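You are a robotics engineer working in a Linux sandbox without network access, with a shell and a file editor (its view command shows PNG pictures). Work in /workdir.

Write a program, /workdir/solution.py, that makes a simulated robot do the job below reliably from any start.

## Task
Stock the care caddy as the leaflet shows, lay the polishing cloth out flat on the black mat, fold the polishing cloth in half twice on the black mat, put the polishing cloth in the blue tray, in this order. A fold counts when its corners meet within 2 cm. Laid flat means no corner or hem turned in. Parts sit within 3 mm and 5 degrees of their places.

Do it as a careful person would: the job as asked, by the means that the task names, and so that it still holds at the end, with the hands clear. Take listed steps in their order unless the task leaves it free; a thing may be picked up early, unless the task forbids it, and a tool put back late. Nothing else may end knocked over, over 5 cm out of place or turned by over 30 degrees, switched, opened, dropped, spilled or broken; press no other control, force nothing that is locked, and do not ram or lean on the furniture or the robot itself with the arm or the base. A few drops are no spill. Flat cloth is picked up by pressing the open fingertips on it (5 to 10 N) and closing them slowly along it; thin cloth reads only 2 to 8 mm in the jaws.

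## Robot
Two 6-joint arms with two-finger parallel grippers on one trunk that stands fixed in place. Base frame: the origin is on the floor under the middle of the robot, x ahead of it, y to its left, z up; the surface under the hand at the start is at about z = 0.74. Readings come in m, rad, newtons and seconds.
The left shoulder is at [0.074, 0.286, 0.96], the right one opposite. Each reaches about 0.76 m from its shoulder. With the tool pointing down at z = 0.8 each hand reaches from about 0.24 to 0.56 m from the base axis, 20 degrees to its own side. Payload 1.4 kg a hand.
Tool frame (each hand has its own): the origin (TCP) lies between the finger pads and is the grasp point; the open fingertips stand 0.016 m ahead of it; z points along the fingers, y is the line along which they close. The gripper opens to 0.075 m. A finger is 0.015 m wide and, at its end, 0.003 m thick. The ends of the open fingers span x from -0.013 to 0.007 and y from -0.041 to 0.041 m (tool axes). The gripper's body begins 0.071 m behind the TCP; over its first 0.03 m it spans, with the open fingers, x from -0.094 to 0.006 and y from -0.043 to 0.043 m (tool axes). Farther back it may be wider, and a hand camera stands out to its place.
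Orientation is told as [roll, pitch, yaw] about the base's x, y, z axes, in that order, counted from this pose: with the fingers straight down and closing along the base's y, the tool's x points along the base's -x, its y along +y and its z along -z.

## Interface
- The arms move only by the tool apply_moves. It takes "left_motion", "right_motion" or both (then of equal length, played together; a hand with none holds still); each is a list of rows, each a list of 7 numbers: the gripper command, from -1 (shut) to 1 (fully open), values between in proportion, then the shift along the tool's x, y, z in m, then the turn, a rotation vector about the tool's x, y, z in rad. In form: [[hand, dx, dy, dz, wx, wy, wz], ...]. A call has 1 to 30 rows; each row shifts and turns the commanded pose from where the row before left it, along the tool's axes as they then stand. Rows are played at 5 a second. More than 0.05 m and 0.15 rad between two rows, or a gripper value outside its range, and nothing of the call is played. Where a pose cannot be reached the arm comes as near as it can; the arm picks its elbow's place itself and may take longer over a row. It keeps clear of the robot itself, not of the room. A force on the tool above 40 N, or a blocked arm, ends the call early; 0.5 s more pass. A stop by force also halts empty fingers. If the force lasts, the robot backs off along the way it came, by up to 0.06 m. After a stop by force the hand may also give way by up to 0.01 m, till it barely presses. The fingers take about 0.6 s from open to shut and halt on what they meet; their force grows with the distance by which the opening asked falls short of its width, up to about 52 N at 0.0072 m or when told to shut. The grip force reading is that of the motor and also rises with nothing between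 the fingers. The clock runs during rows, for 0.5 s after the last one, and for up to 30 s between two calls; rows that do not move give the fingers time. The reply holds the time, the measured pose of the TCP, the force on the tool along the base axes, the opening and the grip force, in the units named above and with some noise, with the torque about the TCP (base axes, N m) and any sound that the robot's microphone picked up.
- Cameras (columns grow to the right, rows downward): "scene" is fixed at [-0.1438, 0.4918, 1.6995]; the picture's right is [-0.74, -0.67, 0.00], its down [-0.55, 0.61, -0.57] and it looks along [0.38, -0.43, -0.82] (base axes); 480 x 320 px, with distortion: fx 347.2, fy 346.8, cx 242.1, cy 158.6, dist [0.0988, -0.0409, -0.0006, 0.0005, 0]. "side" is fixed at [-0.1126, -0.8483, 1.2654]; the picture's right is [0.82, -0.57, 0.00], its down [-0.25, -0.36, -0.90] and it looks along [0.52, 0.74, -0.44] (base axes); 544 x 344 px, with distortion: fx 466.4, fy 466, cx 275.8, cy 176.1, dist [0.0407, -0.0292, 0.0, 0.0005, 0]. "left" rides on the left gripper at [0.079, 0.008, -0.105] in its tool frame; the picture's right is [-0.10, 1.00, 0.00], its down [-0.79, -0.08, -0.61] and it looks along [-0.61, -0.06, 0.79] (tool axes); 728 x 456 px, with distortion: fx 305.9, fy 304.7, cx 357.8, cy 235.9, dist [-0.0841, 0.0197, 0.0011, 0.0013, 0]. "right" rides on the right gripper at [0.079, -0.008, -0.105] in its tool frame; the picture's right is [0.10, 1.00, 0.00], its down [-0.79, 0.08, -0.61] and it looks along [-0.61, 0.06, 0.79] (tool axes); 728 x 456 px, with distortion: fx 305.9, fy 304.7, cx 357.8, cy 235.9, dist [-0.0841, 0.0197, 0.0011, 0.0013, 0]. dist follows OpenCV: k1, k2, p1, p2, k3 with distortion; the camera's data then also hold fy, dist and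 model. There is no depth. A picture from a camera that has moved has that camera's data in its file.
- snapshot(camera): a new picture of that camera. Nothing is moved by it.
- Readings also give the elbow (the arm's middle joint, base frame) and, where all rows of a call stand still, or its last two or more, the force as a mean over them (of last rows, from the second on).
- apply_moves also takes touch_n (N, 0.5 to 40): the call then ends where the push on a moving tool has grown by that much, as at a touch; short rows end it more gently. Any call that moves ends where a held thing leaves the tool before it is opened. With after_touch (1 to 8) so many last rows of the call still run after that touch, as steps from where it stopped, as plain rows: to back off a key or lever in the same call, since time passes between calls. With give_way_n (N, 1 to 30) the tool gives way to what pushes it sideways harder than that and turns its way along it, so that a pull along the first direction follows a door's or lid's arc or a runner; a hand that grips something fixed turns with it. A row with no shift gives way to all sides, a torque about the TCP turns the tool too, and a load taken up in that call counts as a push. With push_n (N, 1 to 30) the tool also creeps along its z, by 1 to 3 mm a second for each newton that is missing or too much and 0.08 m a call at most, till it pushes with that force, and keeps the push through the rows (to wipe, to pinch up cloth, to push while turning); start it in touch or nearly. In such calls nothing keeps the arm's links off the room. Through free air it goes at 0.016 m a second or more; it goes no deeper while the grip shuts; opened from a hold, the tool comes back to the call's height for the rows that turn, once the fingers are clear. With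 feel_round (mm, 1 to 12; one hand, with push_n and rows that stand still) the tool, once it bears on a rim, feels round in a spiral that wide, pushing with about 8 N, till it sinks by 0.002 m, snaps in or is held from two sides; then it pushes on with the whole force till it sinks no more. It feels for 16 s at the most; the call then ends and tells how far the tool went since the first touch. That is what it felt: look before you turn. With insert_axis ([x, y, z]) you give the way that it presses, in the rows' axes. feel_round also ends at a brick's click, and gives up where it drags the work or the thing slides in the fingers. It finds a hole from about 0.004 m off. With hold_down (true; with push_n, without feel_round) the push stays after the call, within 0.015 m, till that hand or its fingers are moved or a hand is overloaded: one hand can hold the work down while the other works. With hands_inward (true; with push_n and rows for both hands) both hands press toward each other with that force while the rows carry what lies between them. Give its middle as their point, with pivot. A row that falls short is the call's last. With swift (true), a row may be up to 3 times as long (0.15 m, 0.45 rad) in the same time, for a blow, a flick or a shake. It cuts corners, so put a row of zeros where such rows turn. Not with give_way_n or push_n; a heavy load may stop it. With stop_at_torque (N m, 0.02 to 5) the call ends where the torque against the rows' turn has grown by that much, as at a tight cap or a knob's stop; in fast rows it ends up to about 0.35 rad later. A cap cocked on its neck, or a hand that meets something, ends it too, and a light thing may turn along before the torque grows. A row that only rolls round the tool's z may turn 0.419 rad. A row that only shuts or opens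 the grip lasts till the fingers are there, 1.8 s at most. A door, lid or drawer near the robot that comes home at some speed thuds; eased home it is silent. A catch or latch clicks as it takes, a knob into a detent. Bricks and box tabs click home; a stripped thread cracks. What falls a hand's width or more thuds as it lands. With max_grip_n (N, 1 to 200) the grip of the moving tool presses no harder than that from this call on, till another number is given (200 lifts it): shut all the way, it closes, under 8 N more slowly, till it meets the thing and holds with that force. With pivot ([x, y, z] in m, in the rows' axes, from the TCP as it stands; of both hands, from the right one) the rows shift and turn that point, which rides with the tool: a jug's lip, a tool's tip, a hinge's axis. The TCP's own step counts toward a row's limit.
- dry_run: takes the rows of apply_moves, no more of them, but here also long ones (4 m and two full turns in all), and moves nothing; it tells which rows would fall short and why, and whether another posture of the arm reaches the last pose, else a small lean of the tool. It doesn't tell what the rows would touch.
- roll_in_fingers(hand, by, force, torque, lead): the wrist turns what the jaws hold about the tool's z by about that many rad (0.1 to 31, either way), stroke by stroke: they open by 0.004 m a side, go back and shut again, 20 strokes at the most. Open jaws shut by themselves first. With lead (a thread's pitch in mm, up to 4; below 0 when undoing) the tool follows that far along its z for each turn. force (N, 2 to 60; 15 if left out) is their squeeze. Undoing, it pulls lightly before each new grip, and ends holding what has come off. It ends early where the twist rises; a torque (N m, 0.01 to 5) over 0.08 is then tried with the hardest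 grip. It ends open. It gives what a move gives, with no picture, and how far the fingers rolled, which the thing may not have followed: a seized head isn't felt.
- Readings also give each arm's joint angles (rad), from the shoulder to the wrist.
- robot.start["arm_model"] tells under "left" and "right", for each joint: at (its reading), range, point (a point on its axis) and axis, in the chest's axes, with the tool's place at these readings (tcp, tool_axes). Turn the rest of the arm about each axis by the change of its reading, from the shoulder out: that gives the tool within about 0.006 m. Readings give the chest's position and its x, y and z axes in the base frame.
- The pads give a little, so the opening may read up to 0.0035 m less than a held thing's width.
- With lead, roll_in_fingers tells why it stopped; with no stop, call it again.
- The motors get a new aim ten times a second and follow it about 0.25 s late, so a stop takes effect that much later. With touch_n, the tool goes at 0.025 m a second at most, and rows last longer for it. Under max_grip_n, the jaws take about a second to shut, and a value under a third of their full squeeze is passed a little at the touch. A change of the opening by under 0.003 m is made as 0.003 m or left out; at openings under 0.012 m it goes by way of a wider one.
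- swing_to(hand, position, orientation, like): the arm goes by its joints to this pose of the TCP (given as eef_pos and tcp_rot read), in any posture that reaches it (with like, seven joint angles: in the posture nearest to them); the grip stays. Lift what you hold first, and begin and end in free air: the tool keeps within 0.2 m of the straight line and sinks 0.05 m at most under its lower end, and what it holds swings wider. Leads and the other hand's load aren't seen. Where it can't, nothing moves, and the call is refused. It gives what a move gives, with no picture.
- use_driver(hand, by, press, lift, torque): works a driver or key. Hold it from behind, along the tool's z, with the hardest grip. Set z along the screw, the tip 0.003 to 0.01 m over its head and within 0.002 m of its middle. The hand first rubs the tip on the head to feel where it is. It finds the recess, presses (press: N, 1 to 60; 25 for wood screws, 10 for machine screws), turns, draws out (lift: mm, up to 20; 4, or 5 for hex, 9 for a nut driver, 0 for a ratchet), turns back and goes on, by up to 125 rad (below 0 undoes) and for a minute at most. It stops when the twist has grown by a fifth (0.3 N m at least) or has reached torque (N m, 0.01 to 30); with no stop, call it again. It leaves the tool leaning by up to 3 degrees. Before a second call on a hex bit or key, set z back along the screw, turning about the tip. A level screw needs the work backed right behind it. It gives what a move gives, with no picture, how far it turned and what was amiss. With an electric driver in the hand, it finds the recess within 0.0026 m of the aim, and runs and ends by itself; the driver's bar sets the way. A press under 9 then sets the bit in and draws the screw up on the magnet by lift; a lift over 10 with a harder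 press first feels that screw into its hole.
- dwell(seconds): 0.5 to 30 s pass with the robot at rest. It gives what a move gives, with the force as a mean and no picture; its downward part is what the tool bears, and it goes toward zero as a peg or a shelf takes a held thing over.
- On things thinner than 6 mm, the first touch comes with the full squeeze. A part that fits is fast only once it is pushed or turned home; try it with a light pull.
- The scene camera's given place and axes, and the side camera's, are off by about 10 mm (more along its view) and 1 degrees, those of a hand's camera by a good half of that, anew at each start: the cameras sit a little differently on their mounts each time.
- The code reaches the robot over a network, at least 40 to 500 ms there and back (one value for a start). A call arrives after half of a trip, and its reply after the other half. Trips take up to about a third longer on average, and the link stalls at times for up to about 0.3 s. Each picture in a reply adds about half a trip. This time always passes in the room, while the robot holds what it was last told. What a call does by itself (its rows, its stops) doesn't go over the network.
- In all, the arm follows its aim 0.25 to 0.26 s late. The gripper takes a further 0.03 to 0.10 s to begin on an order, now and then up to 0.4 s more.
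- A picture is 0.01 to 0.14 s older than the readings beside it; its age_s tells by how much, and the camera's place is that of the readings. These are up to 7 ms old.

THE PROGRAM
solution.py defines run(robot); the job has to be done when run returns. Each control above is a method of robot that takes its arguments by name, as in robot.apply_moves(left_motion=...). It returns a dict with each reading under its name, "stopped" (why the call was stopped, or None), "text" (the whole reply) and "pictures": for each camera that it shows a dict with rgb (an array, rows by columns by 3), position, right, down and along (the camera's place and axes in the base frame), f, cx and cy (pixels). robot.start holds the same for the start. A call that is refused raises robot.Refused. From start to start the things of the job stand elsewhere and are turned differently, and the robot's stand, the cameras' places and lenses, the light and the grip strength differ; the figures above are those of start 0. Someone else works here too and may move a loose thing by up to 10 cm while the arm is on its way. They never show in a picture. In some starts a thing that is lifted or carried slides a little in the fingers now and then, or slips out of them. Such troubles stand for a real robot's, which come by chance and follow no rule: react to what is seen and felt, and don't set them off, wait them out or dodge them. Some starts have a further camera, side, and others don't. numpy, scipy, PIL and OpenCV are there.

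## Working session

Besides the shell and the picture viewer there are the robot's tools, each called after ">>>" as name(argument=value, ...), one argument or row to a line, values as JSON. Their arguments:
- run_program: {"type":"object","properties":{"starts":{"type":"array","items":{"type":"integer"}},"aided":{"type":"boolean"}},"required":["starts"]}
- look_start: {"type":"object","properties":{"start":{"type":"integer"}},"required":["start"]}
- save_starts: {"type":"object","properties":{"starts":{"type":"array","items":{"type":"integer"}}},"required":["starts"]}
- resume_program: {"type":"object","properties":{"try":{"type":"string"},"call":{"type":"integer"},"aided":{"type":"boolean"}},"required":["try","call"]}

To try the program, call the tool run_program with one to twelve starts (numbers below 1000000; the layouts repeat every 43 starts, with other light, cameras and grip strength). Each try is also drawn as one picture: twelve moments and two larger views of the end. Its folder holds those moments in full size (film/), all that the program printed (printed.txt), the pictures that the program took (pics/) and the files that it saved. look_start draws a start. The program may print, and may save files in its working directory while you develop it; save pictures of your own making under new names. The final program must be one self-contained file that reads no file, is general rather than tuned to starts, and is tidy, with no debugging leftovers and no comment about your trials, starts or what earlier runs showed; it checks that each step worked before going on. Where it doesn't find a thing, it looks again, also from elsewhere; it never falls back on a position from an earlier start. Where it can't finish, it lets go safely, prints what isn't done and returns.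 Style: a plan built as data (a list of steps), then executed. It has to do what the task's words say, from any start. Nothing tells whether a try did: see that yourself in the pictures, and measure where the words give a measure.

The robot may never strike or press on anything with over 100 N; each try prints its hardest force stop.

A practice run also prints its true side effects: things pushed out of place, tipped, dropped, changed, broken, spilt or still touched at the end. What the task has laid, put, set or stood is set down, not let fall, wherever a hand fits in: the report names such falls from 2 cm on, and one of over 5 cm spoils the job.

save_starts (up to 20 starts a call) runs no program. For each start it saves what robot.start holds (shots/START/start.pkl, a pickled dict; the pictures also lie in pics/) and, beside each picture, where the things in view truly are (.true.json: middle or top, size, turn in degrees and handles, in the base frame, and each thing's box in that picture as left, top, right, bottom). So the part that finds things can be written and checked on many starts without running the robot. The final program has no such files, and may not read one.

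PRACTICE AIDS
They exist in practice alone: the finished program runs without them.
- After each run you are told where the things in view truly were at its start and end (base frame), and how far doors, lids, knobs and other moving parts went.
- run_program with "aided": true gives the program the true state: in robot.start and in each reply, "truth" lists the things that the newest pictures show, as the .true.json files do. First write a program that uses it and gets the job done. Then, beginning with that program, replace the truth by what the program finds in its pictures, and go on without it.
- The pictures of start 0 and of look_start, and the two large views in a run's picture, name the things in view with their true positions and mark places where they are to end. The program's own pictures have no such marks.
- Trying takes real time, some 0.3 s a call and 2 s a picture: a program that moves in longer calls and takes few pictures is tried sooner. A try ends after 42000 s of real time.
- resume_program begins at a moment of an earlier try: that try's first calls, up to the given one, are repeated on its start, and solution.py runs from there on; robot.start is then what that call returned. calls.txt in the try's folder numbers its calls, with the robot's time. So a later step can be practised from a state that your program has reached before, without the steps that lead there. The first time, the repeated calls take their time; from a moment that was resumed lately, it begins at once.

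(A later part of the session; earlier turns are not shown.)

View /workdir/view/a.png

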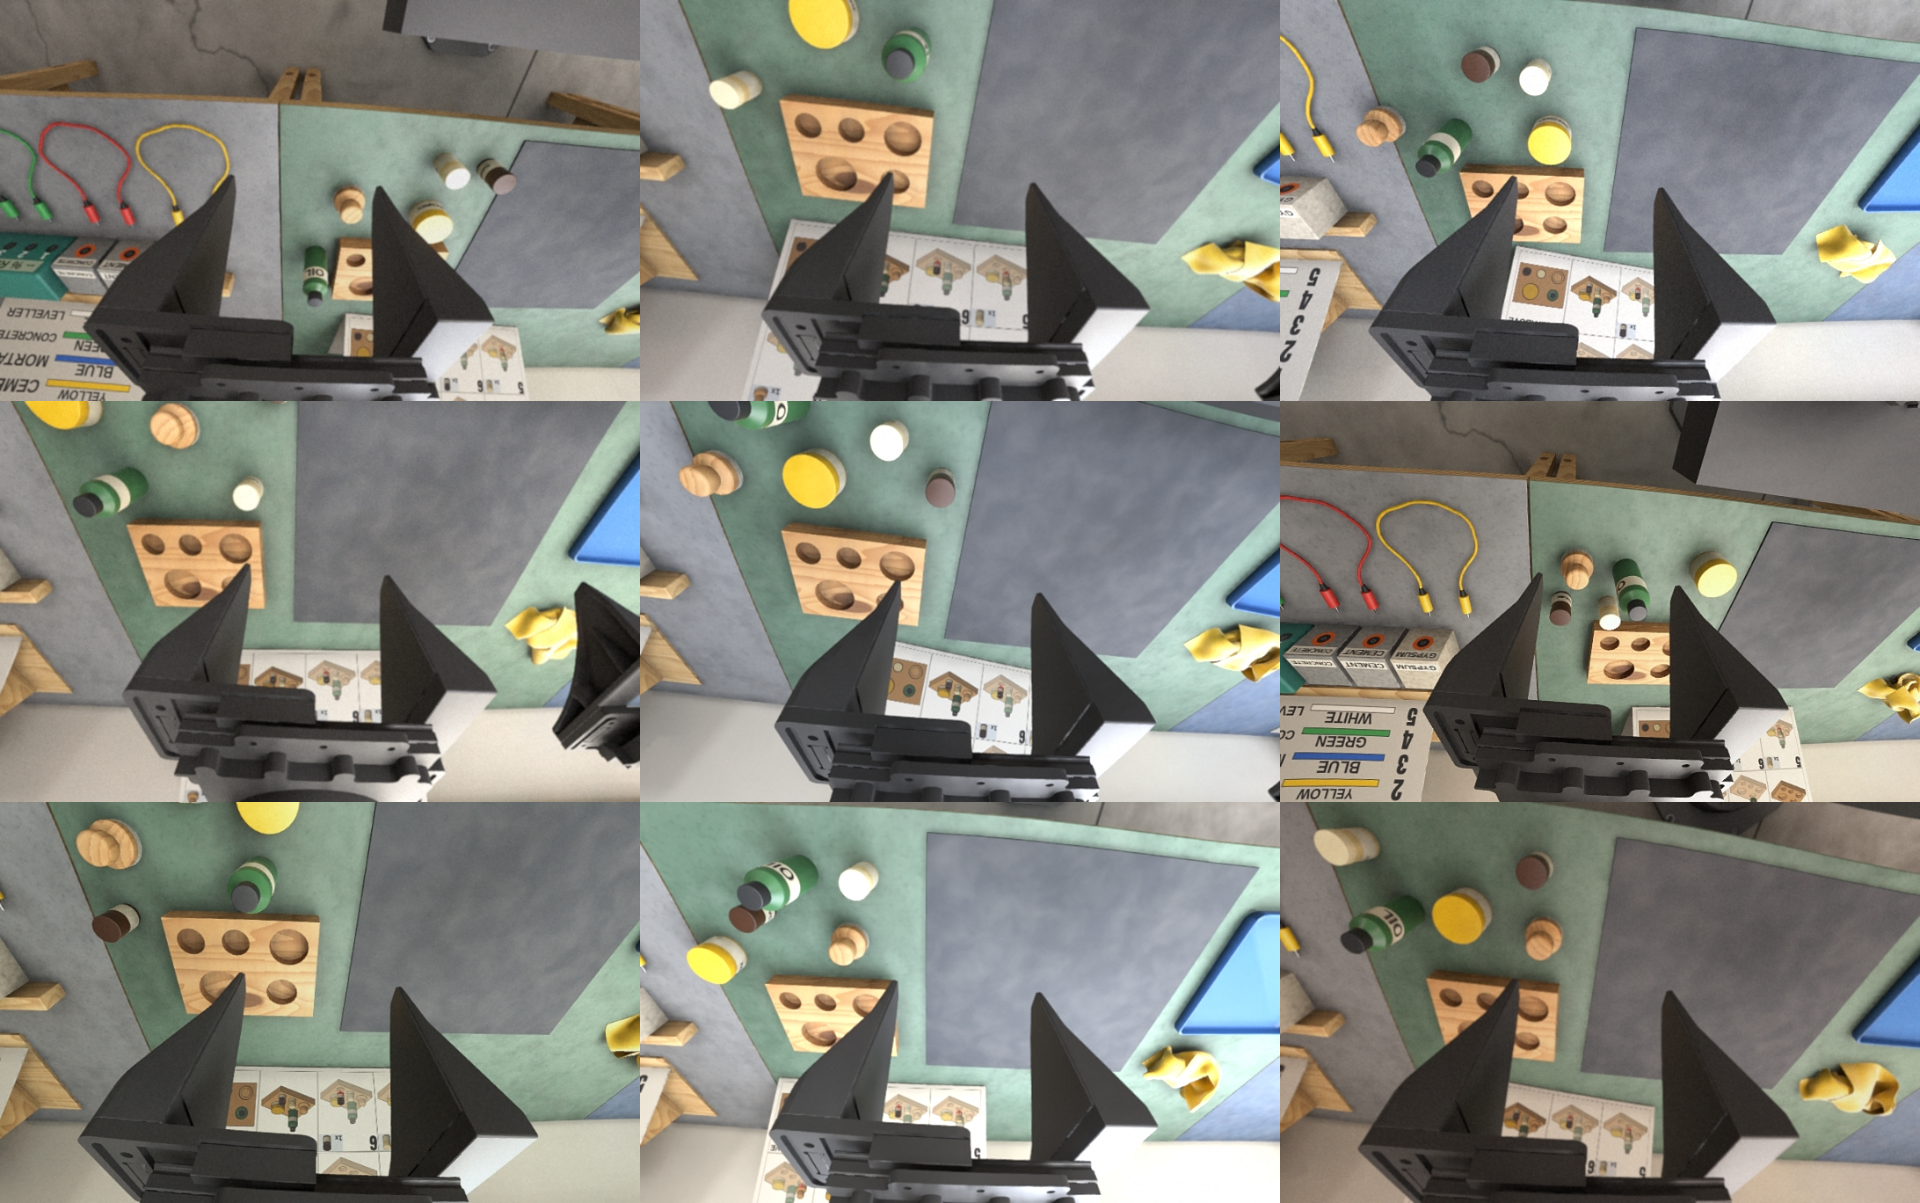

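View /workdir/view/b.png

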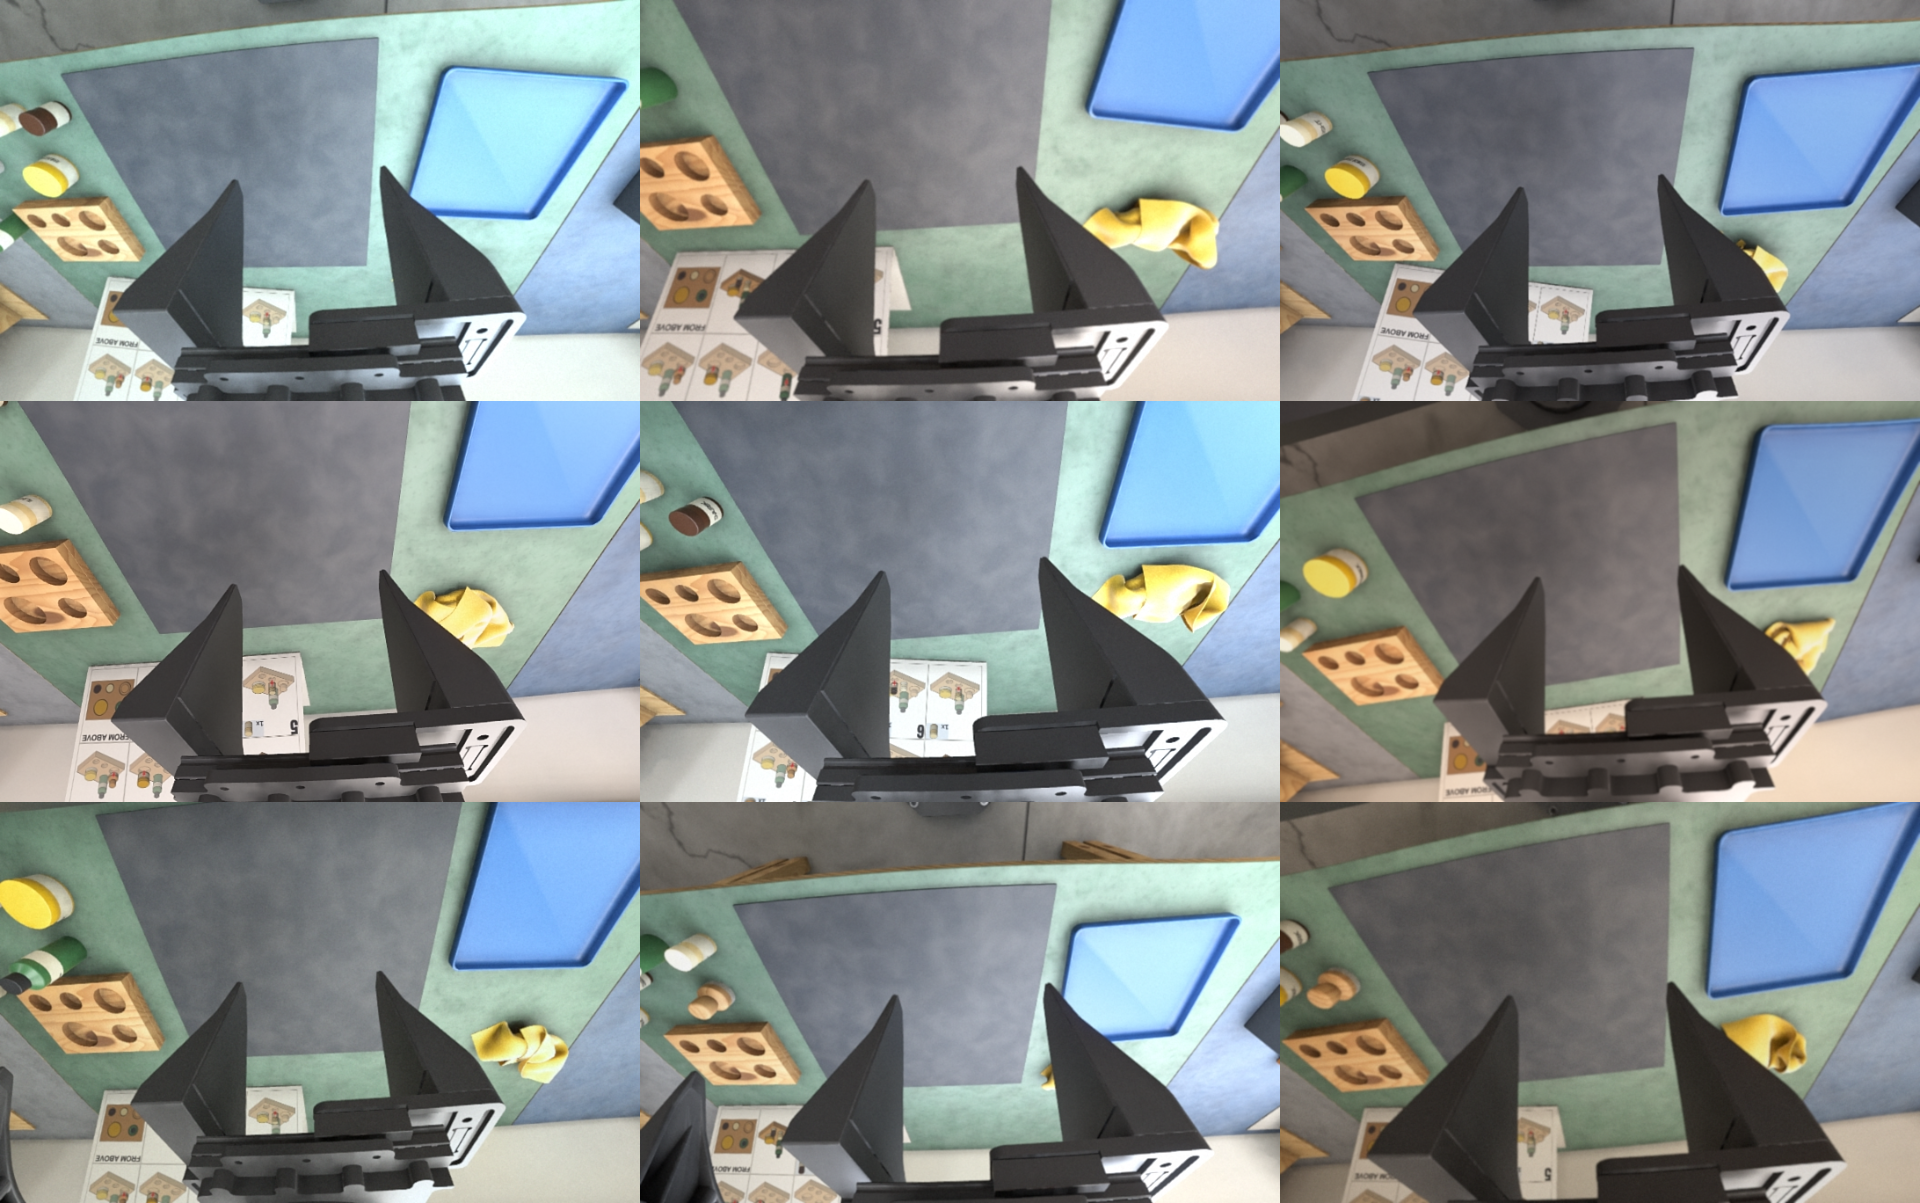

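```bash
cd /workdir; cat > solution.py <<'E'
import time, numpy as np
def run(robot):
    print([a for a in dir(robot) if not a.startswith('_')])
    print(robot.start.keys())
    print(robot.start.get('truth'))
    def show(tag, r):
        print(tag, r['t'], r['left_eef_pos'], r['left_tcp_rot'], r['left_ft_force'], r['left_gripper_width'], r['stopped'], list(r.get('pictures', {})))
    t=time.time()
    r = robot.apply_moves(left_motion=[[1,0,0,0,0,0,0]]*2); show('still', r); print(r['text']); print(r.keys()); print(time.time()-t)
    for i in range(3):
        r = robot.apply_moves(left_motion=[[1,0,0,0,0,0,0]]); show('still', r)
    r = robot.apply_moves(left_motion=[[1,-0.03,0.03,0,0,0,0]]*5); show('move', r)
    r = robot.apply_moves(left_motion=[[1,0,0,0,0,0,0]]*3); show('still', r)
    for i in range(6):
        r = robot.apply_moves(left_motion=[[1,-0.002,0,0,0,0,0]]); show('2mm x', r)
    for i in range(6):
        r = robot.apply_moves(left_motion=[[1,0.002,0,0,0,0,0]]); show('-2mm x', r)
    print(time.time()-t)
    r = robot.dry_run(left_motion=[[1,-0.3,0,0,0,0,0]]); print(r)
    r = robot.dwell(seconds=0.5); show('dwell', r); print(r.keys())
    r = robot.snapshot(camera='left'); print(r.keys(), r['text'])
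    print(time.time()-t)
    r = robot.apply_moves(left_motion=[[1,0,0,0.04,0,0,0]]*4); show('down', r)
    r = robot.apply_moves(left_motion=[[1,0,0,0.005,0,0,0]]*16, touch_n=4); show('touch', r); print(r['text'])
    r = robot.apply_moves(left_motion=[[1,0,0,0,0,0,0]]*3); show('still', r)
    r = robot.apply_moves(left_motion=[[1,0,0,0,0,0,0]]*5, push_n=7); show('push', r); print(r['text'])
    r = robot.apply_moves(left_motion=[[1,0,0,-0.02,0,0,0]]*3); show('up', r)
    print(time.time()-t)
    print(r.get('truth'))
E
```

```text
(no output)
```

>>> run_program(
  starts=[0],
  aided=true,
)

```text
start 0: the program ran to its end; ended at 26 s after 26 calls; force stops 0; side effects: none; picture: runs/004_start0/film.png
truly, at the start (base frame, m): floor oil bottle middle [0.245, -0.443, 0.79], turned -50.0 degrees; beeswax jar middle [0.261, -0.24, 0.76], turned -5.0 degrees; felt buffer middle [0.305, -0.36, 0.764], turned 150.0 degrees; light stain pot middle [0.306, -0.436, 0.763], turned -168.0 degrees; dark stain pot middle [0.224, -0.334, 0.763], turned -3.0 degrees; polishing cloth middle [0.533, 0.367, 0.763], its own corners [[0.502, 0.348, 0.741], [0.568, 0.28, 0.741], [0.49, 0.31, 0.763], [0.569, 0.472, 0.741]], 20% lying open; black mat top [0.353, 0.03, 0.744], turned -90.0 degrees; tray top [0.276, 0.393, 0.744], turned -92.0 degrees; care caddy middle [0.423, -0.295, 0.753], turned -90.0 degrees; leaflet middle [0.667, -0.212, 0.873], turned -90.0 degrees; blue tray middle [0.276, 0.393, 0.75], turned -92.0 degrees; yellow plug middle [0.33, -0.58, 0.747], turned -90.0 degrees
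truly, at the end (base frame, m): floor oil bottle middle [0.245, -0.443, 0.79], turned -50.0 degrees; beeswax jar middle [0.261, -0.24, 0.76], turned -5.0 degrees; felt buffer middle [0.305, -0.36, 0.764], turned 150.0 degrees; light stain pot middle [0.306, -0.436, 0.763], turned -168.0 degrees; dark stain pot middle [0.224, -0.334, 0.763], turned -3.0 degrees; polishing cloth middle [0.533, 0.367, 0.763], its own corners [[0.502, 0.348, 0.741], [0.568, 0.28, 0.741], [0.49, 0.31, 0.763], [0.569, 0.472, 0.741]], 20% lying open; black mat top [0.353, 0.03, 0.744], turned -90.0 degrees; tray top [0.276, 0.393, 0.744], turned -92.0 degrees; blue tray middle [0.276, 0.393, 0.75], turned -92.0 degrees; care caddy middle [0.423, -0.295, 0.753], turned -90.0 degrees; leaflet middle [0.667, -0.212, 0.873], turned -90.0 degrees; yellow plug middle [0.33, -0.58, 0.747], turned -90.0 degrees
eft_grip_force: 0.0
left_joint angles: [0.239, 0.794, 0.0, 1.62, 0.703, 1.581, 0.234]
left_elbow: [0.2622, 0.251, 1.1449]
right_eef_pos: [0.3515, -0.1792, 0.9623]
right_tcp_rot: [0.014, -0.007, 0.0]
right_ft_force: [0.0, 0.1, 0.5]
right_mean force: [-0.18, 0.02, 0.27]
right_ft_torque: [0.02, -0.01, -0.02]
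right_gripper_width: 0.075
right_grip_force: 0.0
right_joint angles: [0.34, 0.316, 0.0, 1.527, 1.288, 1.56, 0.34]
right_elbow: [0.1561, -0.2659, 1.2111]
left joints allow a turn about the tool's z of: [2.269, -1.745]
chest position: [0.0001, 0.0, 0.96]
chest axes: [[1.0, 0.0, 0.0001], [0.0, 1.0, 0.0], [-0.0001, 0.0, 1.0]]
up 25.7 [0.4185, 0.2041, 0.8023] [0.009, -0.009, -0.005] [-0.2, -0.3, -0.2] 0.075 None []
39.065757513046265
[{'name': 'floor oil bottle', 'centre': [0.245, -0.443, 0.79], 'size': [0.038, 0.038, 0.1], 'yaw': -50.0, 'tilt': 0, 'foot_top_z': [0.74, 0.84]}, {'name': 'beeswax jar', 'centre': [0.261, -0.24, 0.76], 'size': [0.054, 0.054, 0.04], 'yaw': -5.0, 'tilt': 0, 'foot_top_z': [0.74, 0.78]}, {'name': 'felt buffer', 'centre': [0.305, -0.36, 0.764], 'size': [0.044, 0.044, 0.048], 'yaw': 150.0, 'tilt': 0, 'foot_top_z': [0.74, 0.788]}, {'name': 'light stain pot', 'centre': [0.306, -0.436, 0.763], 'size': [0.03, 0.03, 0.047], 'yaw': -168.0, 'tilt': 0, 'foot_top_z': [0.74, 0.787]}, {'name': 'dark stain pot', 'centre': [0.224, -0.334, 0.763], 'size': [0.03, 0.03, 0.047], 'yaw': -3.0, 'tilt': 0, 'foot_top_z': [0.74, 0.787]}, {'name': 'polishing cloth', 'centre': [0.533, 0.367, 0.763], 'corners': [[0.568, 0.28, 0.741], [0.594, 0.466, 0.774], [0.507, 0.444, 0.746], [0.49, 0.31, 0.763]], 'top_z': 0.802, 'own_corners': [[0.502, 0.348, 0.741], [0.568, 0.28, 0.741], [0.49, 0.31, 0.763], [0.569, 0.472, 0.741]], 'lies_open': 0.2}, {'name': 'black mat', 'top': [0.353, 0.03, 0.744], 'size': [0.38, 0.37], 'yaw': -90.0}, {'name': 'tray', 'top': [0.276, 0.393, 0.744], 'size': [0.199, 0.199], 'yaw': -92.0}, {'name': 'blue tray', 'centre': [0.276, 0.393, 0.75], 'size': [0.205, 0.205, 0.02], 'yaw': -92.0, 'tilt': 0, 'foot_top_z': [0.74, 0.76]}, {'name': 'care caddy', 'centre':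 [0.423, -0.295, 0.753], 'size': [0.176, 0.136, 0.026], 'yaw': -90.0, 'tilt': 0, 'foot_top_z': [0.74, 0.766]}, {'name': 'leaflet', 'centre': [0.667, -0.212, 0.873], 'size': [0.42, 0.193, 0.265], 'yaw': -90.0, 'tilt': 0, 'foot_top_z': [0.74, 1.005]}, {'name': 'yellow plug', 'centre': [0.33, -0.58, 0.747], 'size': [0.014, 0.014, 0.054], 'yaw': -90.0, 'tilt': 90, 'foot_top_z': [0.74, 0.754]}]
```

```bash
cd /workdir; ls -R runs | head -40; cut -c1-400 runs/004_start0/printed.txt | grep -v "^right_\|^chest" ; cat runs/004_start0/calls.txt
```

```text
runs:
004_start0

runs/004_start0:
calls.txt
film
film.png
pics
printed.txt
solution.py

runs/004_start0/film:
00_0s.png
01_0s.png
02_5s.png
03_5s.png
04_10s.png
05_10s.png
06_16s.png
07_16s.png
08_22s.png
09_22s.png
10_26s.png
11_26s.png

runs/004_start0/pics:
000_left.json
000_left.png
000_right.json
000_right.png
000_scene.json
000_scene.png
000_side.json
000_side.png
024_left.json
024_left.png
['Refused', 'start']
dict_keys(['stopped', 'text', 't', 'left_eef_pos', 'left_tcp_rot', 'left_ft_force', 'left_ft_torque', 'left_gripper_width', 'left_grip_force', 'left_joint angles', 'left_elbow', 'right_eef_pos', 'right_tcp_rot', 'right_ft_force', 'right_ft_torque', 'right_gripper_width', 'right_grip_force', 'right_joint angles', 'right_elbow', 'chest position', 'chest axes', 'truth', 'pictures', 'arm_model'])
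[{'name': 'floor oil bottle', 'centre': [0.245, -0.443, 0.79], 'size': [0.038, 0.038, 0.1], 'yaw': -50.0, 'tilt': 0, 'foot_top_z': [0.74, 0.84]}, {'name': 'beeswax jar', 'centre': [0.261, -0.24, 0.76], 'size': [0.054, 0.054, 0.04], 'yaw': -5.0, 'tilt': 0, 'foot_top_z': [0.74, 0.78]}, {'name': 'felt buffer', 'centre': [0.305, -0.36, 0.764], 'size': [0.044, 0.044, 0.048], 'yaw': 150.0, 'tilt': 0, 'f
still 1.0 [0.269, 0.0529, 0.9621] [0.0, -0.011, -0.005] [0.2, 1.0, -0.2] 0.075 None []
t: 1.0
left_eef_pos: [0.269, 0.0529, 0.9621]
left_tcp_rot: [0.0, -0.011, -0.005]
left_ft_force: [0.2, 1.0, -0.2]
left_mean force: [-0.17, 0.02, 0.34]
left_ft_torque: [-0.03, 0.0, -0.01]
left_gripper_width: 0.075
left_grip_force: 0.0
left_joint angles: [0.777, 0.307, 0.0, 1.538, 1.288, 1.578, 0.771]
left_elbow: [0.131, 0.23, 1.2121]
left joints allow a turn about the tool's z of: [2.967, -1.222]
dict_keys(['stopped', 'text', 't', 'left_eef_pos', 'left_tcp_rot', 'left_ft_force', 'left_mean force', 'left_ft_torque', 'left_gripper_width', 'left_grip_force', 'left_joint angles', 'left_elbow', 'right_eef_pos', 'right_tcp_rot', 'right_ft_force', 'right_mean force', 'right_ft_torque', 'right_gripper_width', 'right_grip_force', 'right_joint angles', 'right_elbow', "left joints allow a turn about 
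1.1022963523864746
still 1.8 [0.269, 0.0529, 0.9621] [0.0, -0.011, -0.005] [0.1, 0.2, 0.5] 0.075 None []
still 2.6 [0.269, 0.0529, 0.9621] [0.0, -0.011, -0.005] [-0.2, 0.1, -0.4] 0.075 None []
still 3.4 [0.269, 0.0529, 0.9621] [0.0, -0.011, -0.005] [0.5, -0.4, -0.9] 0.075 None []
move 5.0 [0.4214, 0.202, 0.9663] [0.007, -0.019, -0.004] [-2.5, 1.3, -0.3] 0.075 None []
still 6.2 [0.4224, 0.2036, 0.967] [0.007, -0.019, 0.0] [-1.1, 0.6, -0.7] 0.075 None []
2mm x 7.0 [0.4235, 0.2037, 0.9666] [0.007, -0.019, 0.0] [-2.3, 0.5, -0.2] 0.075 None []
2mm x 7.8 [0.4246, 0.2035, 0.9661] [0.007, -0.017, -0.002] [-1.8, 0.0, -1.6] 0.075 None []
2mm x 8.6 [0.4267, 0.2024, 0.9656] [0.007, -0.017, -0.004] [-2.6, 0.6, -1.0] 0.075 None []
2mm x 9.4 [0.4287, 0.2028, 0.9662] [0.007, -0.021, -0.002] [-1.3, 0.2, 0.1] 0.075 None []
2mm x 10.3 [0.4299, 0.2026, 0.9658] [0.007, -0.017, -0.002] [-1.2, -0.2, -0.3] 0.075 None []
2mm x 11.1 [0.431, 0.203, 0.9654] [0.007, -0.019, -0.004] [-2.8, 0.8, 0.1] 0.075 None []
-2mm x 11.9 [0.431, 0.2026, 0.9655] [0.007, -0.019, -0.004] [-0.3, -0.2, -0.6] 0.075 None []
-2mm x 12.7 [0.4307, 0.2026, 0.9649] [0.007, -0.019, -0.004] [2.3, 0.2, 1.0] 0.075 None []
-2mm x 13.5 [0.4281, 0.2029, 0.9622] [0.011, -0.007, -0.005] [0.7, -0.9, 0.3] 0.075 None []
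-2mm x 14.3 [0.4262, 0.203, 0.9597] [0.012, 0.002, -0.005] [1.6, -1.4, 0.1] 0.075 None []
-2mm x 15.1 [0.424, 0.2027, 0.9602] [0.012, 0.0, -0.007] [1.3, -0.5, -0.4] 0.075 None []
-2mm x 15.9 [0.4209, 0.2034, 0.9608] [0.012, 0.0, -0.007] [1.7, 0.0, 0.2] 0.075 None []
21.846219778060913
{'stopped': None, 'text': 'left hand would fall short: row 1 (row 1: joint 4 at its end (1 is at the shoulder); short by 0.261 m and 0.0 rad; no clear posture reaches the last pose from here)', 'left hand would fall short': 'row 1 (row 1: joint 4 at its end (1 is at the shoulder); short by 0.261 m and 0.0 rad; no clear posture reaches the last pose from here)', 'truth': [{'name': 'floor oil bottle
dwell 17.1 [0.4209, 0.2034, 0.9608] [0.012, 0.002, -0.007] [1.3, -0.4, 0.8] 0.075 None []
dict_keys(['stopped', 'text', 't', 'left_eef_pos', 'left_tcp_rot', 'left_ft_force', 'left_mean force', 'left_ft_torque', 'left_gripper_width', 'left_grip_force', 'left_joint angles', 'left_elbow', 'right_eef_pos', 'right_tcp_rot', 'right_ft_force', 'right_mean force', 'right_ft_torque', 'right_gripper_width', 'right_grip_force', 'right_joint angles', 'right_elbow', 'chest position', 'chest axes', 
dict_keys(['stopped', 'text', 'taken', 'truth', 'pictures']) taken
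24.804800748825073
down 18.6 [0.4234, 0.2015, 0.812] [0.005, -0.024, -0.007] [0.9, 0.3, 1.2] 0.075 None []
touch 21.7 [0.4263, 0.2025, 0.7613] [0.005, -0.026, -0.003] [0.2, -0.1, 1.2] 0.075 stopped in row 12 (left hand): the force on the tool changed by as much as was asked; the commanded pose now lies on the row's line, as far along as the tool got []
t: 21.7
left_eef_pos: [0.4263, 0.2025, 0.7613]
left_tcp_rot: [0.005, -0.026, -0.003]
left_ft_force: [0.2, -0.1, 1.2]
left_ft_torque: [-0.03, 0.02, 0.01]
left_gripper_width: 0.075
left_grip_force: 0.1
left_joint angles: [0.239, 0.792, 0.0, 1.62, 0.705, 1.583, 0.234]
left_elbow: [0.2622, 0.251, 1.1449]
left joints allow a turn about the tool's z of: [2.269, -1.745]
stopped in row 12 (left hand): the force on the tool changed by as much as was asked; the commanded pose now lies on the row's line, as far along as the tool got
still 22.9 [0.4263, 0.2025, 0.7614] [0.005, -0.026, -0.003] [0.1, -0.3, 1.1] 0.075 None []
push 24.5 [0.4264, 0.2022, 0.7605] [0.005, -0.026, -0.005] [-1.7, 0.6, 5.0] 0.075 None []
t: 24.5
left_eef_pos: [0.4264, 0.2022, 0.7605]
left_tcp_rot: [0.005, -0.026, -0.005]
left_ft_force: [-1.7, 0.6, 5.0]
left_mean force: [-0.56, 0.53, 3.52]
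left_ft_torque: [-0.15, 0.0, 0.0]
left_gripper_width: 0.075
left_grip_force: 0.0
left_joint angles: [0.239, 0.794, 0.0, 1.62, 0.703, 1.581, 0.234]
left_elbow: [0.2622, 0.251, 1.1449]
left joints allow a turn about the tool's z of: [2.269, -1.745]
up 25.7 [0.4185, 0.2041, 0.8023] [0.009, -0.009, -0.005] [-0.2, -0.3, -0.2] 0.075 None []
39.065757513046265
[{'name': 'floor oil bottle', 'centre': [0.245, -0.443, 0.79], 'size': [0.038, 0.038, 0.1], 'yaw': -50.0, 'tilt': 0, 'foot_top_z': [0.74, 0.84]}, {'name': 'beeswax jar', 'centre': [0.261, -0.24, 0.76], 'size': [0.054, 0.054, 0.04], 'yaw': -5.0, 'tilt': 0, 'foot_top_z': [0.74, 0.78]}, {'name': 'felt buffer', 'centre': [0.305, -0.36, 0.764], 'size': [0.044, 0.044, 0.048], 'yaw': 150.0, 'tilt': 0, 'f
1 1.0 s apply_moves
2 1.8 s apply_moves
3 2.6 s apply_moves
4 3.4 s apply_moves
5 5.0 s apply_moves
6 6.2 s apply_moves
7 7.0 s apply_moves
8 7.8 s apply_moves
9 8.6 s apply_moves
10 9.4 s apply_moves
11 10.3 s apply_moves
12 11.1 s apply_moves
13 11.9 s apply_moves
14 12.7 s apply_moves
15 13.5 s apply_moves
16 14.3 s apply_moves
17 15.1 s apply_moves
18 15.9 s apply_moves
19 16.0 s dry_run
20 17.1 s dwell
21 17.2 s snapshot
22 18.6 s apply_moves
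23 21.7 s apply_moves
24 22.9 s apply_moves
25 24.5 s apply_moves
26 25.7 s apply_moves
```

View /workdir/runs/004_start0/film.png

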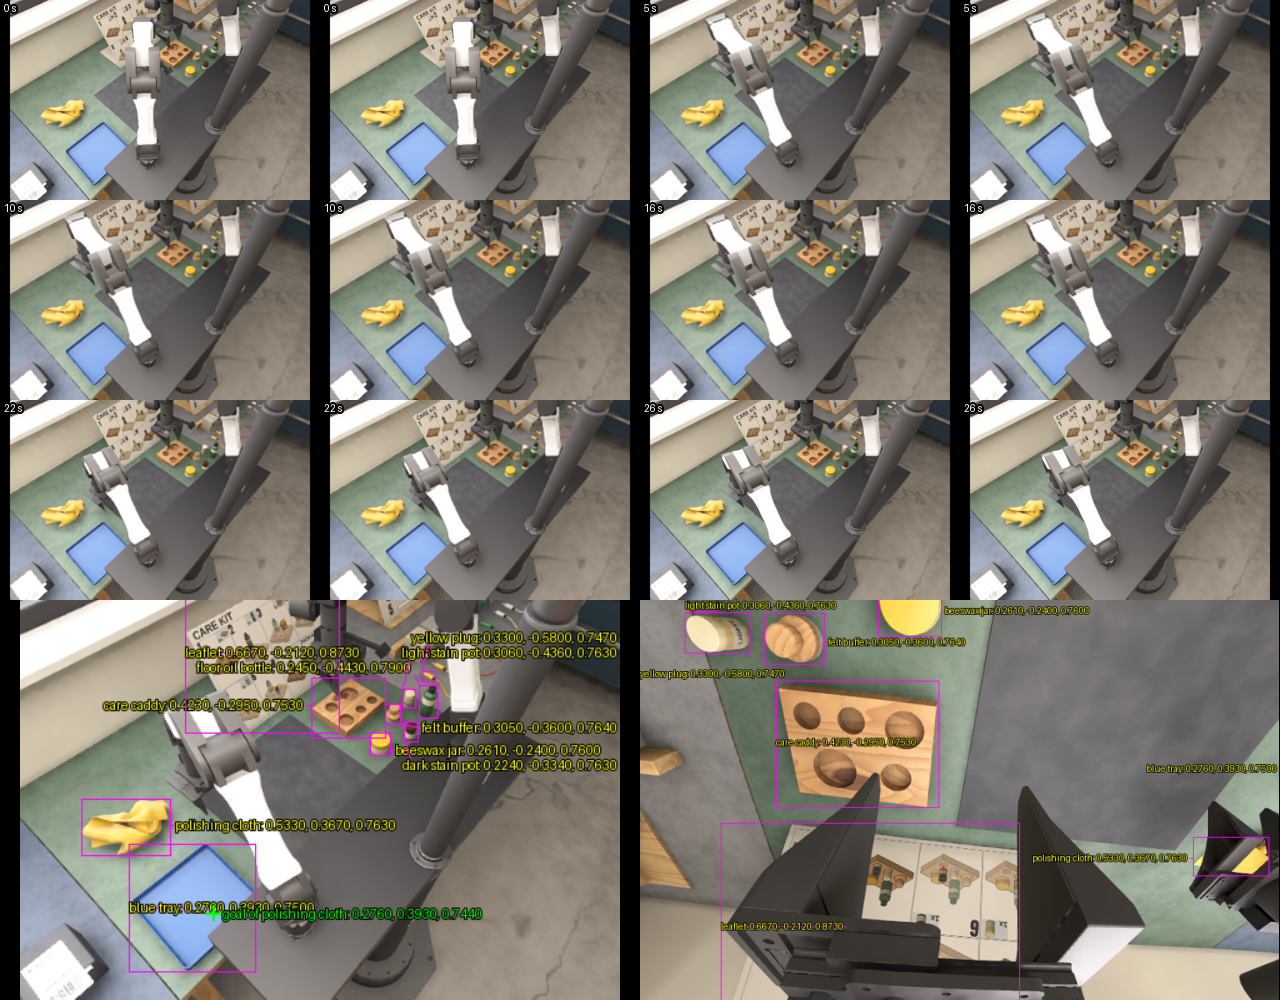

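```bash
cd /workdir; mkdir -p src; cat > src/a_base.py <<'E'
import math

import cv2
import numpy as np
from scipy import ndimage, optimize
from scipy.spatial.transform import Rotation

SIDES = ("left", "right")
TABLE_Z = 0.740
MAT_Z = 0.744
OPEN_WIDTH = 0.075
TIP_AHEAD = 0.016
FINGERS_DOWN = np.diag([-1.0, 1.0, -1.0])
UP = np.array([0.0, 0.0, 1.0])


def rot(vector):
    return cv2.Rodrigues(np.asarray(vector, float))[0]


def rotvec(matrix):
    return Rotation.from_matrix(matrix).as_rotvec()


def unit(v):
    v = np.asarray(v, float)
    return v / max(np.linalg.norm(v), 1e-12)


def wrap(angle, period=2 * math.pi):
    return (angle + period / 2) % period - period / 2


def frame(axes, origin):
    pose = np.eye(4)
    pose[:3, :3], pose[:3, 3] = axes, origin
    return pose


def inverse(pose):
    return frame(pose[:3, :3].T, -pose[:3, :3].T @ pose[:3, 3])


def apply(pose, points):
    return np.asarray(points, float) @ pose[:3, :3].T + pose[:3, 3]


def nudge(six):
    return frame(rot(six[3:]), six[:3])


def shifted(pose, by):
    return frame(pose[:3, :3], pose[:3, 3] + by)


def tool_axes(yaw, lean=0.0, roll=0.0):
    """Fingers down, turned by yaw, their tips leaning ahead by lean."""
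    return rot([0, 0, yaw]) @ rot([0, -lean, 0]) @ rot([roll, 0, 0]) @ FINGERS_DOWN


def blend(a, b, share):
    turn = rot(share * rotvec(a[:3, :3].T @ b[:3, :3]))
    return frame(a[:3, :3] @ turn, a[:3, 3] + share * (b[:3, 3] - a[:3, 3]))


class Kinematics:
    """One arm's joints, from the robot's own description of it."""

    JOINTS = [0, 1, 3, 4, 5, 6]

    def __init__(self, start, side):
        model = start["arm_model"][side]
        chest = np.array(start["chest position"], float)
        self.at = np.array(model["at"])[self.JOINTS]
        self.range = np.array(model["range"])[self.JOINTS]
        self.points = np.array(model["point"])[self.JOINTS] + chest
        self.axes = np.array([unit(a) for a in np.array(model["axis"])[self.JOINTS]])
        axes = Rotation.from_matrix(np.array(model["tool_axes"]).T).as_matrix()
        self.tool = frame(axes, np.array(model["tcp"]) + chest)
        self.base = self.points[0, :2]

    def chain(self, q):
        """Tool pose, and each joint's point and axis, at joint angles q."""
        turn, shift = np.eye(3), np.zeros(3)
        points, axes = np.empty((6, 3)), np.empty((6, 3))
        for i in range(6):
            points[i], axes[i] = turn @ self.points[i] + shift, turn @ self.axes[i]
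            turn = turn @ rot(self.axes[i] * (q[i] - self.at[i]))
            shift = points[i] - turn @ self.points[i]
        return frame(turn, shift) @ self.tool, points, axes

    def forward(self, q):
        return self.chain(q)[0]

    def solve(self, pose, q=None, margin=0.04):
        """Joint angles that give this pose, or None where it is out of reach."""
        q = np.array(self.at if q is None else q, float)
        low, high = self.range[:, 0] + margin, self.range[:, 1] - margin
        high[2] = min(high[2], 2.72)
        for _ in range(25):
            now, points, axes = self.chain(q)
            miss = np.r_[pose[:3, 3] - now[:3, 3], 0.3 * cv2.Rodrigues(pose[:3, :3] @ now[:3, :3].T)[0].ravel()]
            if np.linalg.norm(miss) < 2e-4:
                return q
            jacobian = np.vstack([np.cross(axes, now[:3, 3] - points).T, 0.3 * axes.T])
            step = jacobian.T @ np.linalg.solve(jacobian @ jacobian.T + 1e-5 * np.eye(6), miss)
            q = np.clip(q + step * min(1.0, 0.6 / np.abs(step).max()), low, high)
        return None
E
cat > dev/reach.py <<'E'
import sys,pickle; sys.path.insert(0,'src')
from a_base import *
import time
st=pickle.load(open('shots/0/start.pkl','rb'))
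K=Kinematics(st,'left')
print(K.forward([0.239, 0.792, 1.62, 0.705, 1.583, 0.234]))
for q3 in [1.5,2.0,2.5,2.7,2.8,2.9,3.05]:
    T,p,a=K.chain([0,1.0,q3,0,1.57,0]); print(q3,np.linalg.norm(p[3]-p[1]))
t=time.time();n=0
for z in [0.76,0.85,0.95,1.05,1.15,1.25]:
    print('z',z)
    for lean in [-40,-20,0,15,30,45,60,75,90]:
        ok=[r for r in np.arange(0.05,0.85,0.01) if K.solve(frame(tool_axes(0,np.radians(lean)),[0.06+r,0.3,z])) is not None]; n+=80
        print('  lean',lean,(round(min(ok),2),round(max(ok),2)) if ok else None,end='')
    print()
print((time.time()-t)/n)
E
python3 dev/reach.py
```

```text
[[-0.9996271   0.00468172  0.02690232  0.42659461]
 [ 0.00484277  0.99997072  0.00592449  0.20233803]
 [-0.0268738   0.00605256 -0.99962051  0.76140704]
 [ 0.          0.          0.          1.        ]]
1.5 0.4172982539162981
2.0 0.329162448795674
2.5 0.22063359569309218
2.7 0.1730201954726818
2.8 0.14855919992911507
2.9 0.12375601053934032
3.05 0.08610047578660049
z 0.76
  lean -40 (np.float64(0.05), np.float64(0.29))  lean -20 (np.float64(0.07), np.float64(0.4))  lean 0 (np.float64(0.14), np.float64(0.49))  lean 15 (np.float64(0.21), np.float64(0.55))  lean 30 (np.float64(0.27), np.float64(0.61))  lean 45 (np.float64(0.33), np.float64(0.67))  lean 60 (np.float64(0.37), np.float64(0.72))  lean 75 (np.float64(0.47), np.float64(0.74))  lean 90 (np.float64(0.59), np.float64(0.75))
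z 0.85
  lean -40 (np.float64(0.05), np.float64(0.24))  lean -20 (np.float64(0.05), np.float64(0.36))  lean 0 (np.float64(0.09), np.float64(0.47))  lean 15 (np.float64(0.15), np.float64(0.53))  lean 30 (np.float64(0.22), np.float64(0.6))  lean 45 (np.float64(0.31), np.float64(0.66))  lean 60 (np.float64(0.37), np.float64(0.72))  lean 75 (np.float64(0.41), np.float64(0.75))  lean 90 (np.float64(0.54), np.float64(0.77))
z 0.95
  lean -40 None  lean -20 (np.float64(0.06), np.float64(0.23))  lean 0 (np.float64(0.05), np.float64(0.4))  lean 15 (np.float64(0.05), np.float64(0.49))  lean 30 (np.float64(0.05), np.float64(0.56))  lean 45 (np.float64(0.09), np.float64(0.63))  lean 60 (np.float64(0.29), np.float64(0.7))  lean 75 (np.float64(0.38), np.float64(0.74))  lean 90 (np.float64(0.43), np.float64(0.77))
z 1.05
  lean -40 None  lean -20 None  lean 0 None  lean 15 (np.float64(0.14), np.float64(0.4))  lean 30 (np.float64(0.09), np.float64(0.5))  lean 45 (np.float64(0.06), np.float64(0.58))  lean 60 (np.float64(0.05), np.float64(0.65))  lean 75 (np.float64(0.16), np.float64(0.71))  lean 90 (np.float64(0.37), np.float64(0.75))
z 1.15
  lean -40 None  lean -20 None  lean 0 None  lean 15 None  lean 30 (np.float64(0.25), np.float64(0.34))  lean 45 (np.float64(0.12), np.float64(0.49))  lean 60 (np.float64(0.07), np.float64(0.58))  lean 75 (np.float64(0.09), np.float64(0.66))  lean 90 (np.float64(0.14), np.float64(0.72))
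z 1.25
  lean -40 None  lean -20 None  lean 0 None  lean 15 None  lean 30 None  lean 45 None  lean 60 (np.float64(0.14), np.float64(0.46))  lean 75 (np.float64(0.16), np.float64(0.57))  lean 90 (np.float64(0.15), np.float64(0.65))
0.002448433582429533
```

```bash
cd /workdir; ls . src dev; python3 - <<'E'
import sys,pickle; sys.path.insert(0,'src')
from a_base import *
st=pickle.load(open('shots/0/start.pkl','rb'))
K=Kinematics(st,'left')
for q3 in [0.035,0.1,0.2,0.3,0.4,0.5,0.6,0.8]:
    T,p,a=K.chain([0,1.0,q3,0,1.57,0]); print(q3,np.linalg.norm(p[3]-p[1]))
E
```

```text
.:
dev
pics
runs
shots
solution.py
src
start0
view

dev:
reach.py
summ.py
summ2.py

src:
a_base.py
0.035 0.5135746250705325
0.1 0.5150225925211835
0.2 0.5161882963155309
0.3 0.5160644734234435
0.4 0.5146514338246311
0.5 0.5119527149726563
0.6 0.5079750731088601
0.8 0.4962260319320465
```

```bash
cd /workdir; sed -i 's/        high\[2\] = min(high\[2\], 2.72)/        low[2] = 0.5/' src/a_base.py
cat > src/b_motion.py <<'E'


class Trouble(Exception):
    """A step that cannot be finished."""


class Hand:
    """What one hand was last told, and what it last read."""

    def __init__(self, start, side):
        self.side = side
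        self.sign = 1.0 if side == "left" else -1.0
        self.arm = Kinematics(start, side)
        self.read(start)
        self.aim = self.arm.tool.copy()
        self.grip = 1.0

    def read(self, reply):
        name = self.side
        self.q = np.array(reply[name + "_joint angles"], float)[Kinematics.JOINTS]
        axes = Rotation.from_euler("xyz", reply[name + "_tcp_rot"]).as_matrix() @ FINGERS_DOWN
        self.pose = frame(axes, reply[name + "_eef_pos"])
        self.width = reply[name + "_gripper_width"]
        self.force = np.array(reply.get(name + "_mean force", reply[name + "_ft_force"]), float)


def grip_for(width):
    return float(np.clip(2 * width / OPEN_WIDTH - 1, -1, 1))


class Rig:
    """Turns poses in the robot's readings into rows, and keeps track of the commanded poses."""

    def __init__(self, robot):
        self.robot = robot
        self.hands = {side: Hand(robot.start, side) for side in SIDES}
        self.reply = robot.start

    def take(self, reply):
        self.reply = reply
        for hand in self.hands.values():
            hand.read(reply)
        return reply

    def play(self, paths, **options):
        """Plays lists of (pose, grip), one row each. Returns why it stopped early, or None."""
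        count = max(len(path) for path in paths.values())
        for first in range(0, count, 30):
            motions, parts = {}, {}
            for side, path in paths.items():
                hand = self.hands[side]
                parts[side] = (path + path[-1:] * count)[first:min(first + 30, count)]
                rows, last = [], hand.aim
                for pose, grip in parts[side]:
                    step = inverse(last) @ pose
                    rows.append([float(v) for v in (grip, *step[:3, 3], *rotvec(step[:3, :3]))])
                    last = pose
                motions[side + "_motion"] = rows
            reply = self.take(self.robot.apply_moves(**motions, **options))
            for side, part in parts.items():
                self.follow(self.hands[side], part, reply["stopped"], "push_n" in options)
            if reply["stopped"]:
                return reply["stopped"]
        return None

    def follow(self, hand, part, stopped, pushed):
        """Where a call left the commanded pose."""
        before = hand.aim
        hand.aim, hand.grip = part[-1][0].copy(), part[-1][1]
        if stopped:
            poses = [before] + [pose for pose, _ in part]
            fine = [blend(a, b, s) for a, b in zip(poses, poses[1:]) for s in np.linspace(0, 1, 11)]
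            gaps = [np.linalg.norm(p[:3, 3] - hand.pose[:3, 3])
                    + 0.1 * np.linalg.norm(rotvec(p[:3, :3].T @ hand.pose[:3, :3])) for p in fine]
            best = int(np.argmin(gaps))
            hand.aim, hand.grip = fine[best], part[best // 11][1]
            if gaps[best] > 0.02:
                hand.aim = frame(hand.aim[:3, :3], hand.pose[:3, 3])
        if pushed:
            along = hand.aim[:3, 2]
            hand.aim[:3, 3] += along * (along @ (hand.pose[:3, 3] - hand.aim[:3, 3]) + 0.002)

    def go(self, goals, grips=None, speed=0.22, rest=0, **options):
        """Moves the hands together along straight lines through their lists of poses."""
        goals = {side: goal if isinstance(goal, list) else [goal] for side, goal in goals.items()}
        grips = {side: (grips or {}).get(side, self.hands[side].grip) for side in goals}
        legs = max(len(goal) for goal in goals.values())
        paths = {side: [] for side in goals}
        last = {side: self.hands[side].aim for side in goals}
        for leg in range(legs):
            ends = {side: goal[min(leg, len(goal) - 1)] for side, goal in goals.items()}
            rows = 1
            for side, end in ends.items():
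                step = inverse(last[side]) @ end
                rows = max(rows, math.ceil(np.linalg.norm(step[:3, 3]) / min(0.049, speed / 5)),
                           math.ceil(np.linalg.norm(rotvec(step[:3, :3])) / 0.14))
            for side, end in ends.items():
                paths[side] += [(blend(last[side], end, (i + 1) / rows), grips[side]) for i in range(rows)]
            last = ends
        for path in paths.values():
            path += path[-1:] * rest
        return self.play(paths, **options)

    def picture(self, camera):
        return self.robot.snapshot(camera=camera)["pictures"][camera]
E
cat > dev/x_calib.py <<'E'

import pickle, time, os, sys
def run(robot):
    print(os.getcwd(), os.listdir('.'), os.path.exists('/workdir/src'), time.time(), os.cpu_count())
    rig = Rig(robot)
    L, R = rig.hands['left'], rig.hands['right']
    truth = {t['name']: t for t in robot.start['truth']}
    mat = np.array(truth['black mat']['top']); cloth = np.array(truth['polishing cloth']['centre']); cad = np.array(truth['care caddy']['centre'])
    log = []
    def shot(side):
        p = rig.picture(side); h = rig.hands[side]
        log.append(dict(side=side, pic=p, q=h.q.copy(), pose=h.pose.copy(), aim=h.aim.copy(), width=h.width))
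        print(side, np.round(h.pose[:3,3]-h.aim[:3,3],4), np.round(rotvec(h.pose[:3,:3]@h.aim[:3,:3].T),3), rig.reply['stopped'])
    def P(h, r, az, z, dyaw, lean):
        az = np.radians(az)*h.sign
        for extra in range(0, 60, 5):
            T = frame(rot([0,0,az])@rot([0,-np.radians(lean+extra),0])@rot([0,0,np.radians(dyaw)*h.sign])@FINGERS_DOWN, [*(h.arm.base + r*np.array([np.cos(az), np.sin(az)])), z])
            if h.arm.solve(T) is not None: return T
    poses = [(0.25,0,0.96,0,0),(0.25,-25,0.96,0,0),(0.35,-20,0.93,-30,0),(0.3,-30,0.9,40,0),(0.25,-20,1.05,0,15),(0.35,-10,0.9,-50,0),(0.2,-10,0.9,-20,-15),(0.4,-25,0.88,10,0),(0.25,0,0.96,-30,0)]
    for i,p in enumerate(poses):
        rig.go({'left': P(L,*p), 'right': P(R,*p)}, rest=1)
        shot('left'); shot('right')
    rig.go({'left': frame(tool_axes(0,0), [cloth[0]-0.12, cloth[1], 0.88])}, rest=1); shot('left')
    rig.go({'left': frame(tool_axes(0,0), [cloth[0]-0.14, cloth[1], 0.84])}, grips={'left':-1}, rest=3); shot('left')
    rig.go({'left': L.aim}, grips={'left':0}, rest=3); shot('left')
    pickle.dump(dict(log=log, start=robot.start), open('log.pkl','wb'))
    print(time.time())
E
cat > dev/mk.sh <<'E'
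#!/bin/bash
# usage: mk.sh extra files  -> solution.py
cd /workdir; cat "$@" > solution.py; python3 -m py_compile solution.py && wc -l solution.py
E
chmod +x dev/mk.sh; dev/mk.sh src/a_base.py src/b_motion.py dev/x_calib.py
```

```text
240 solution.py
```

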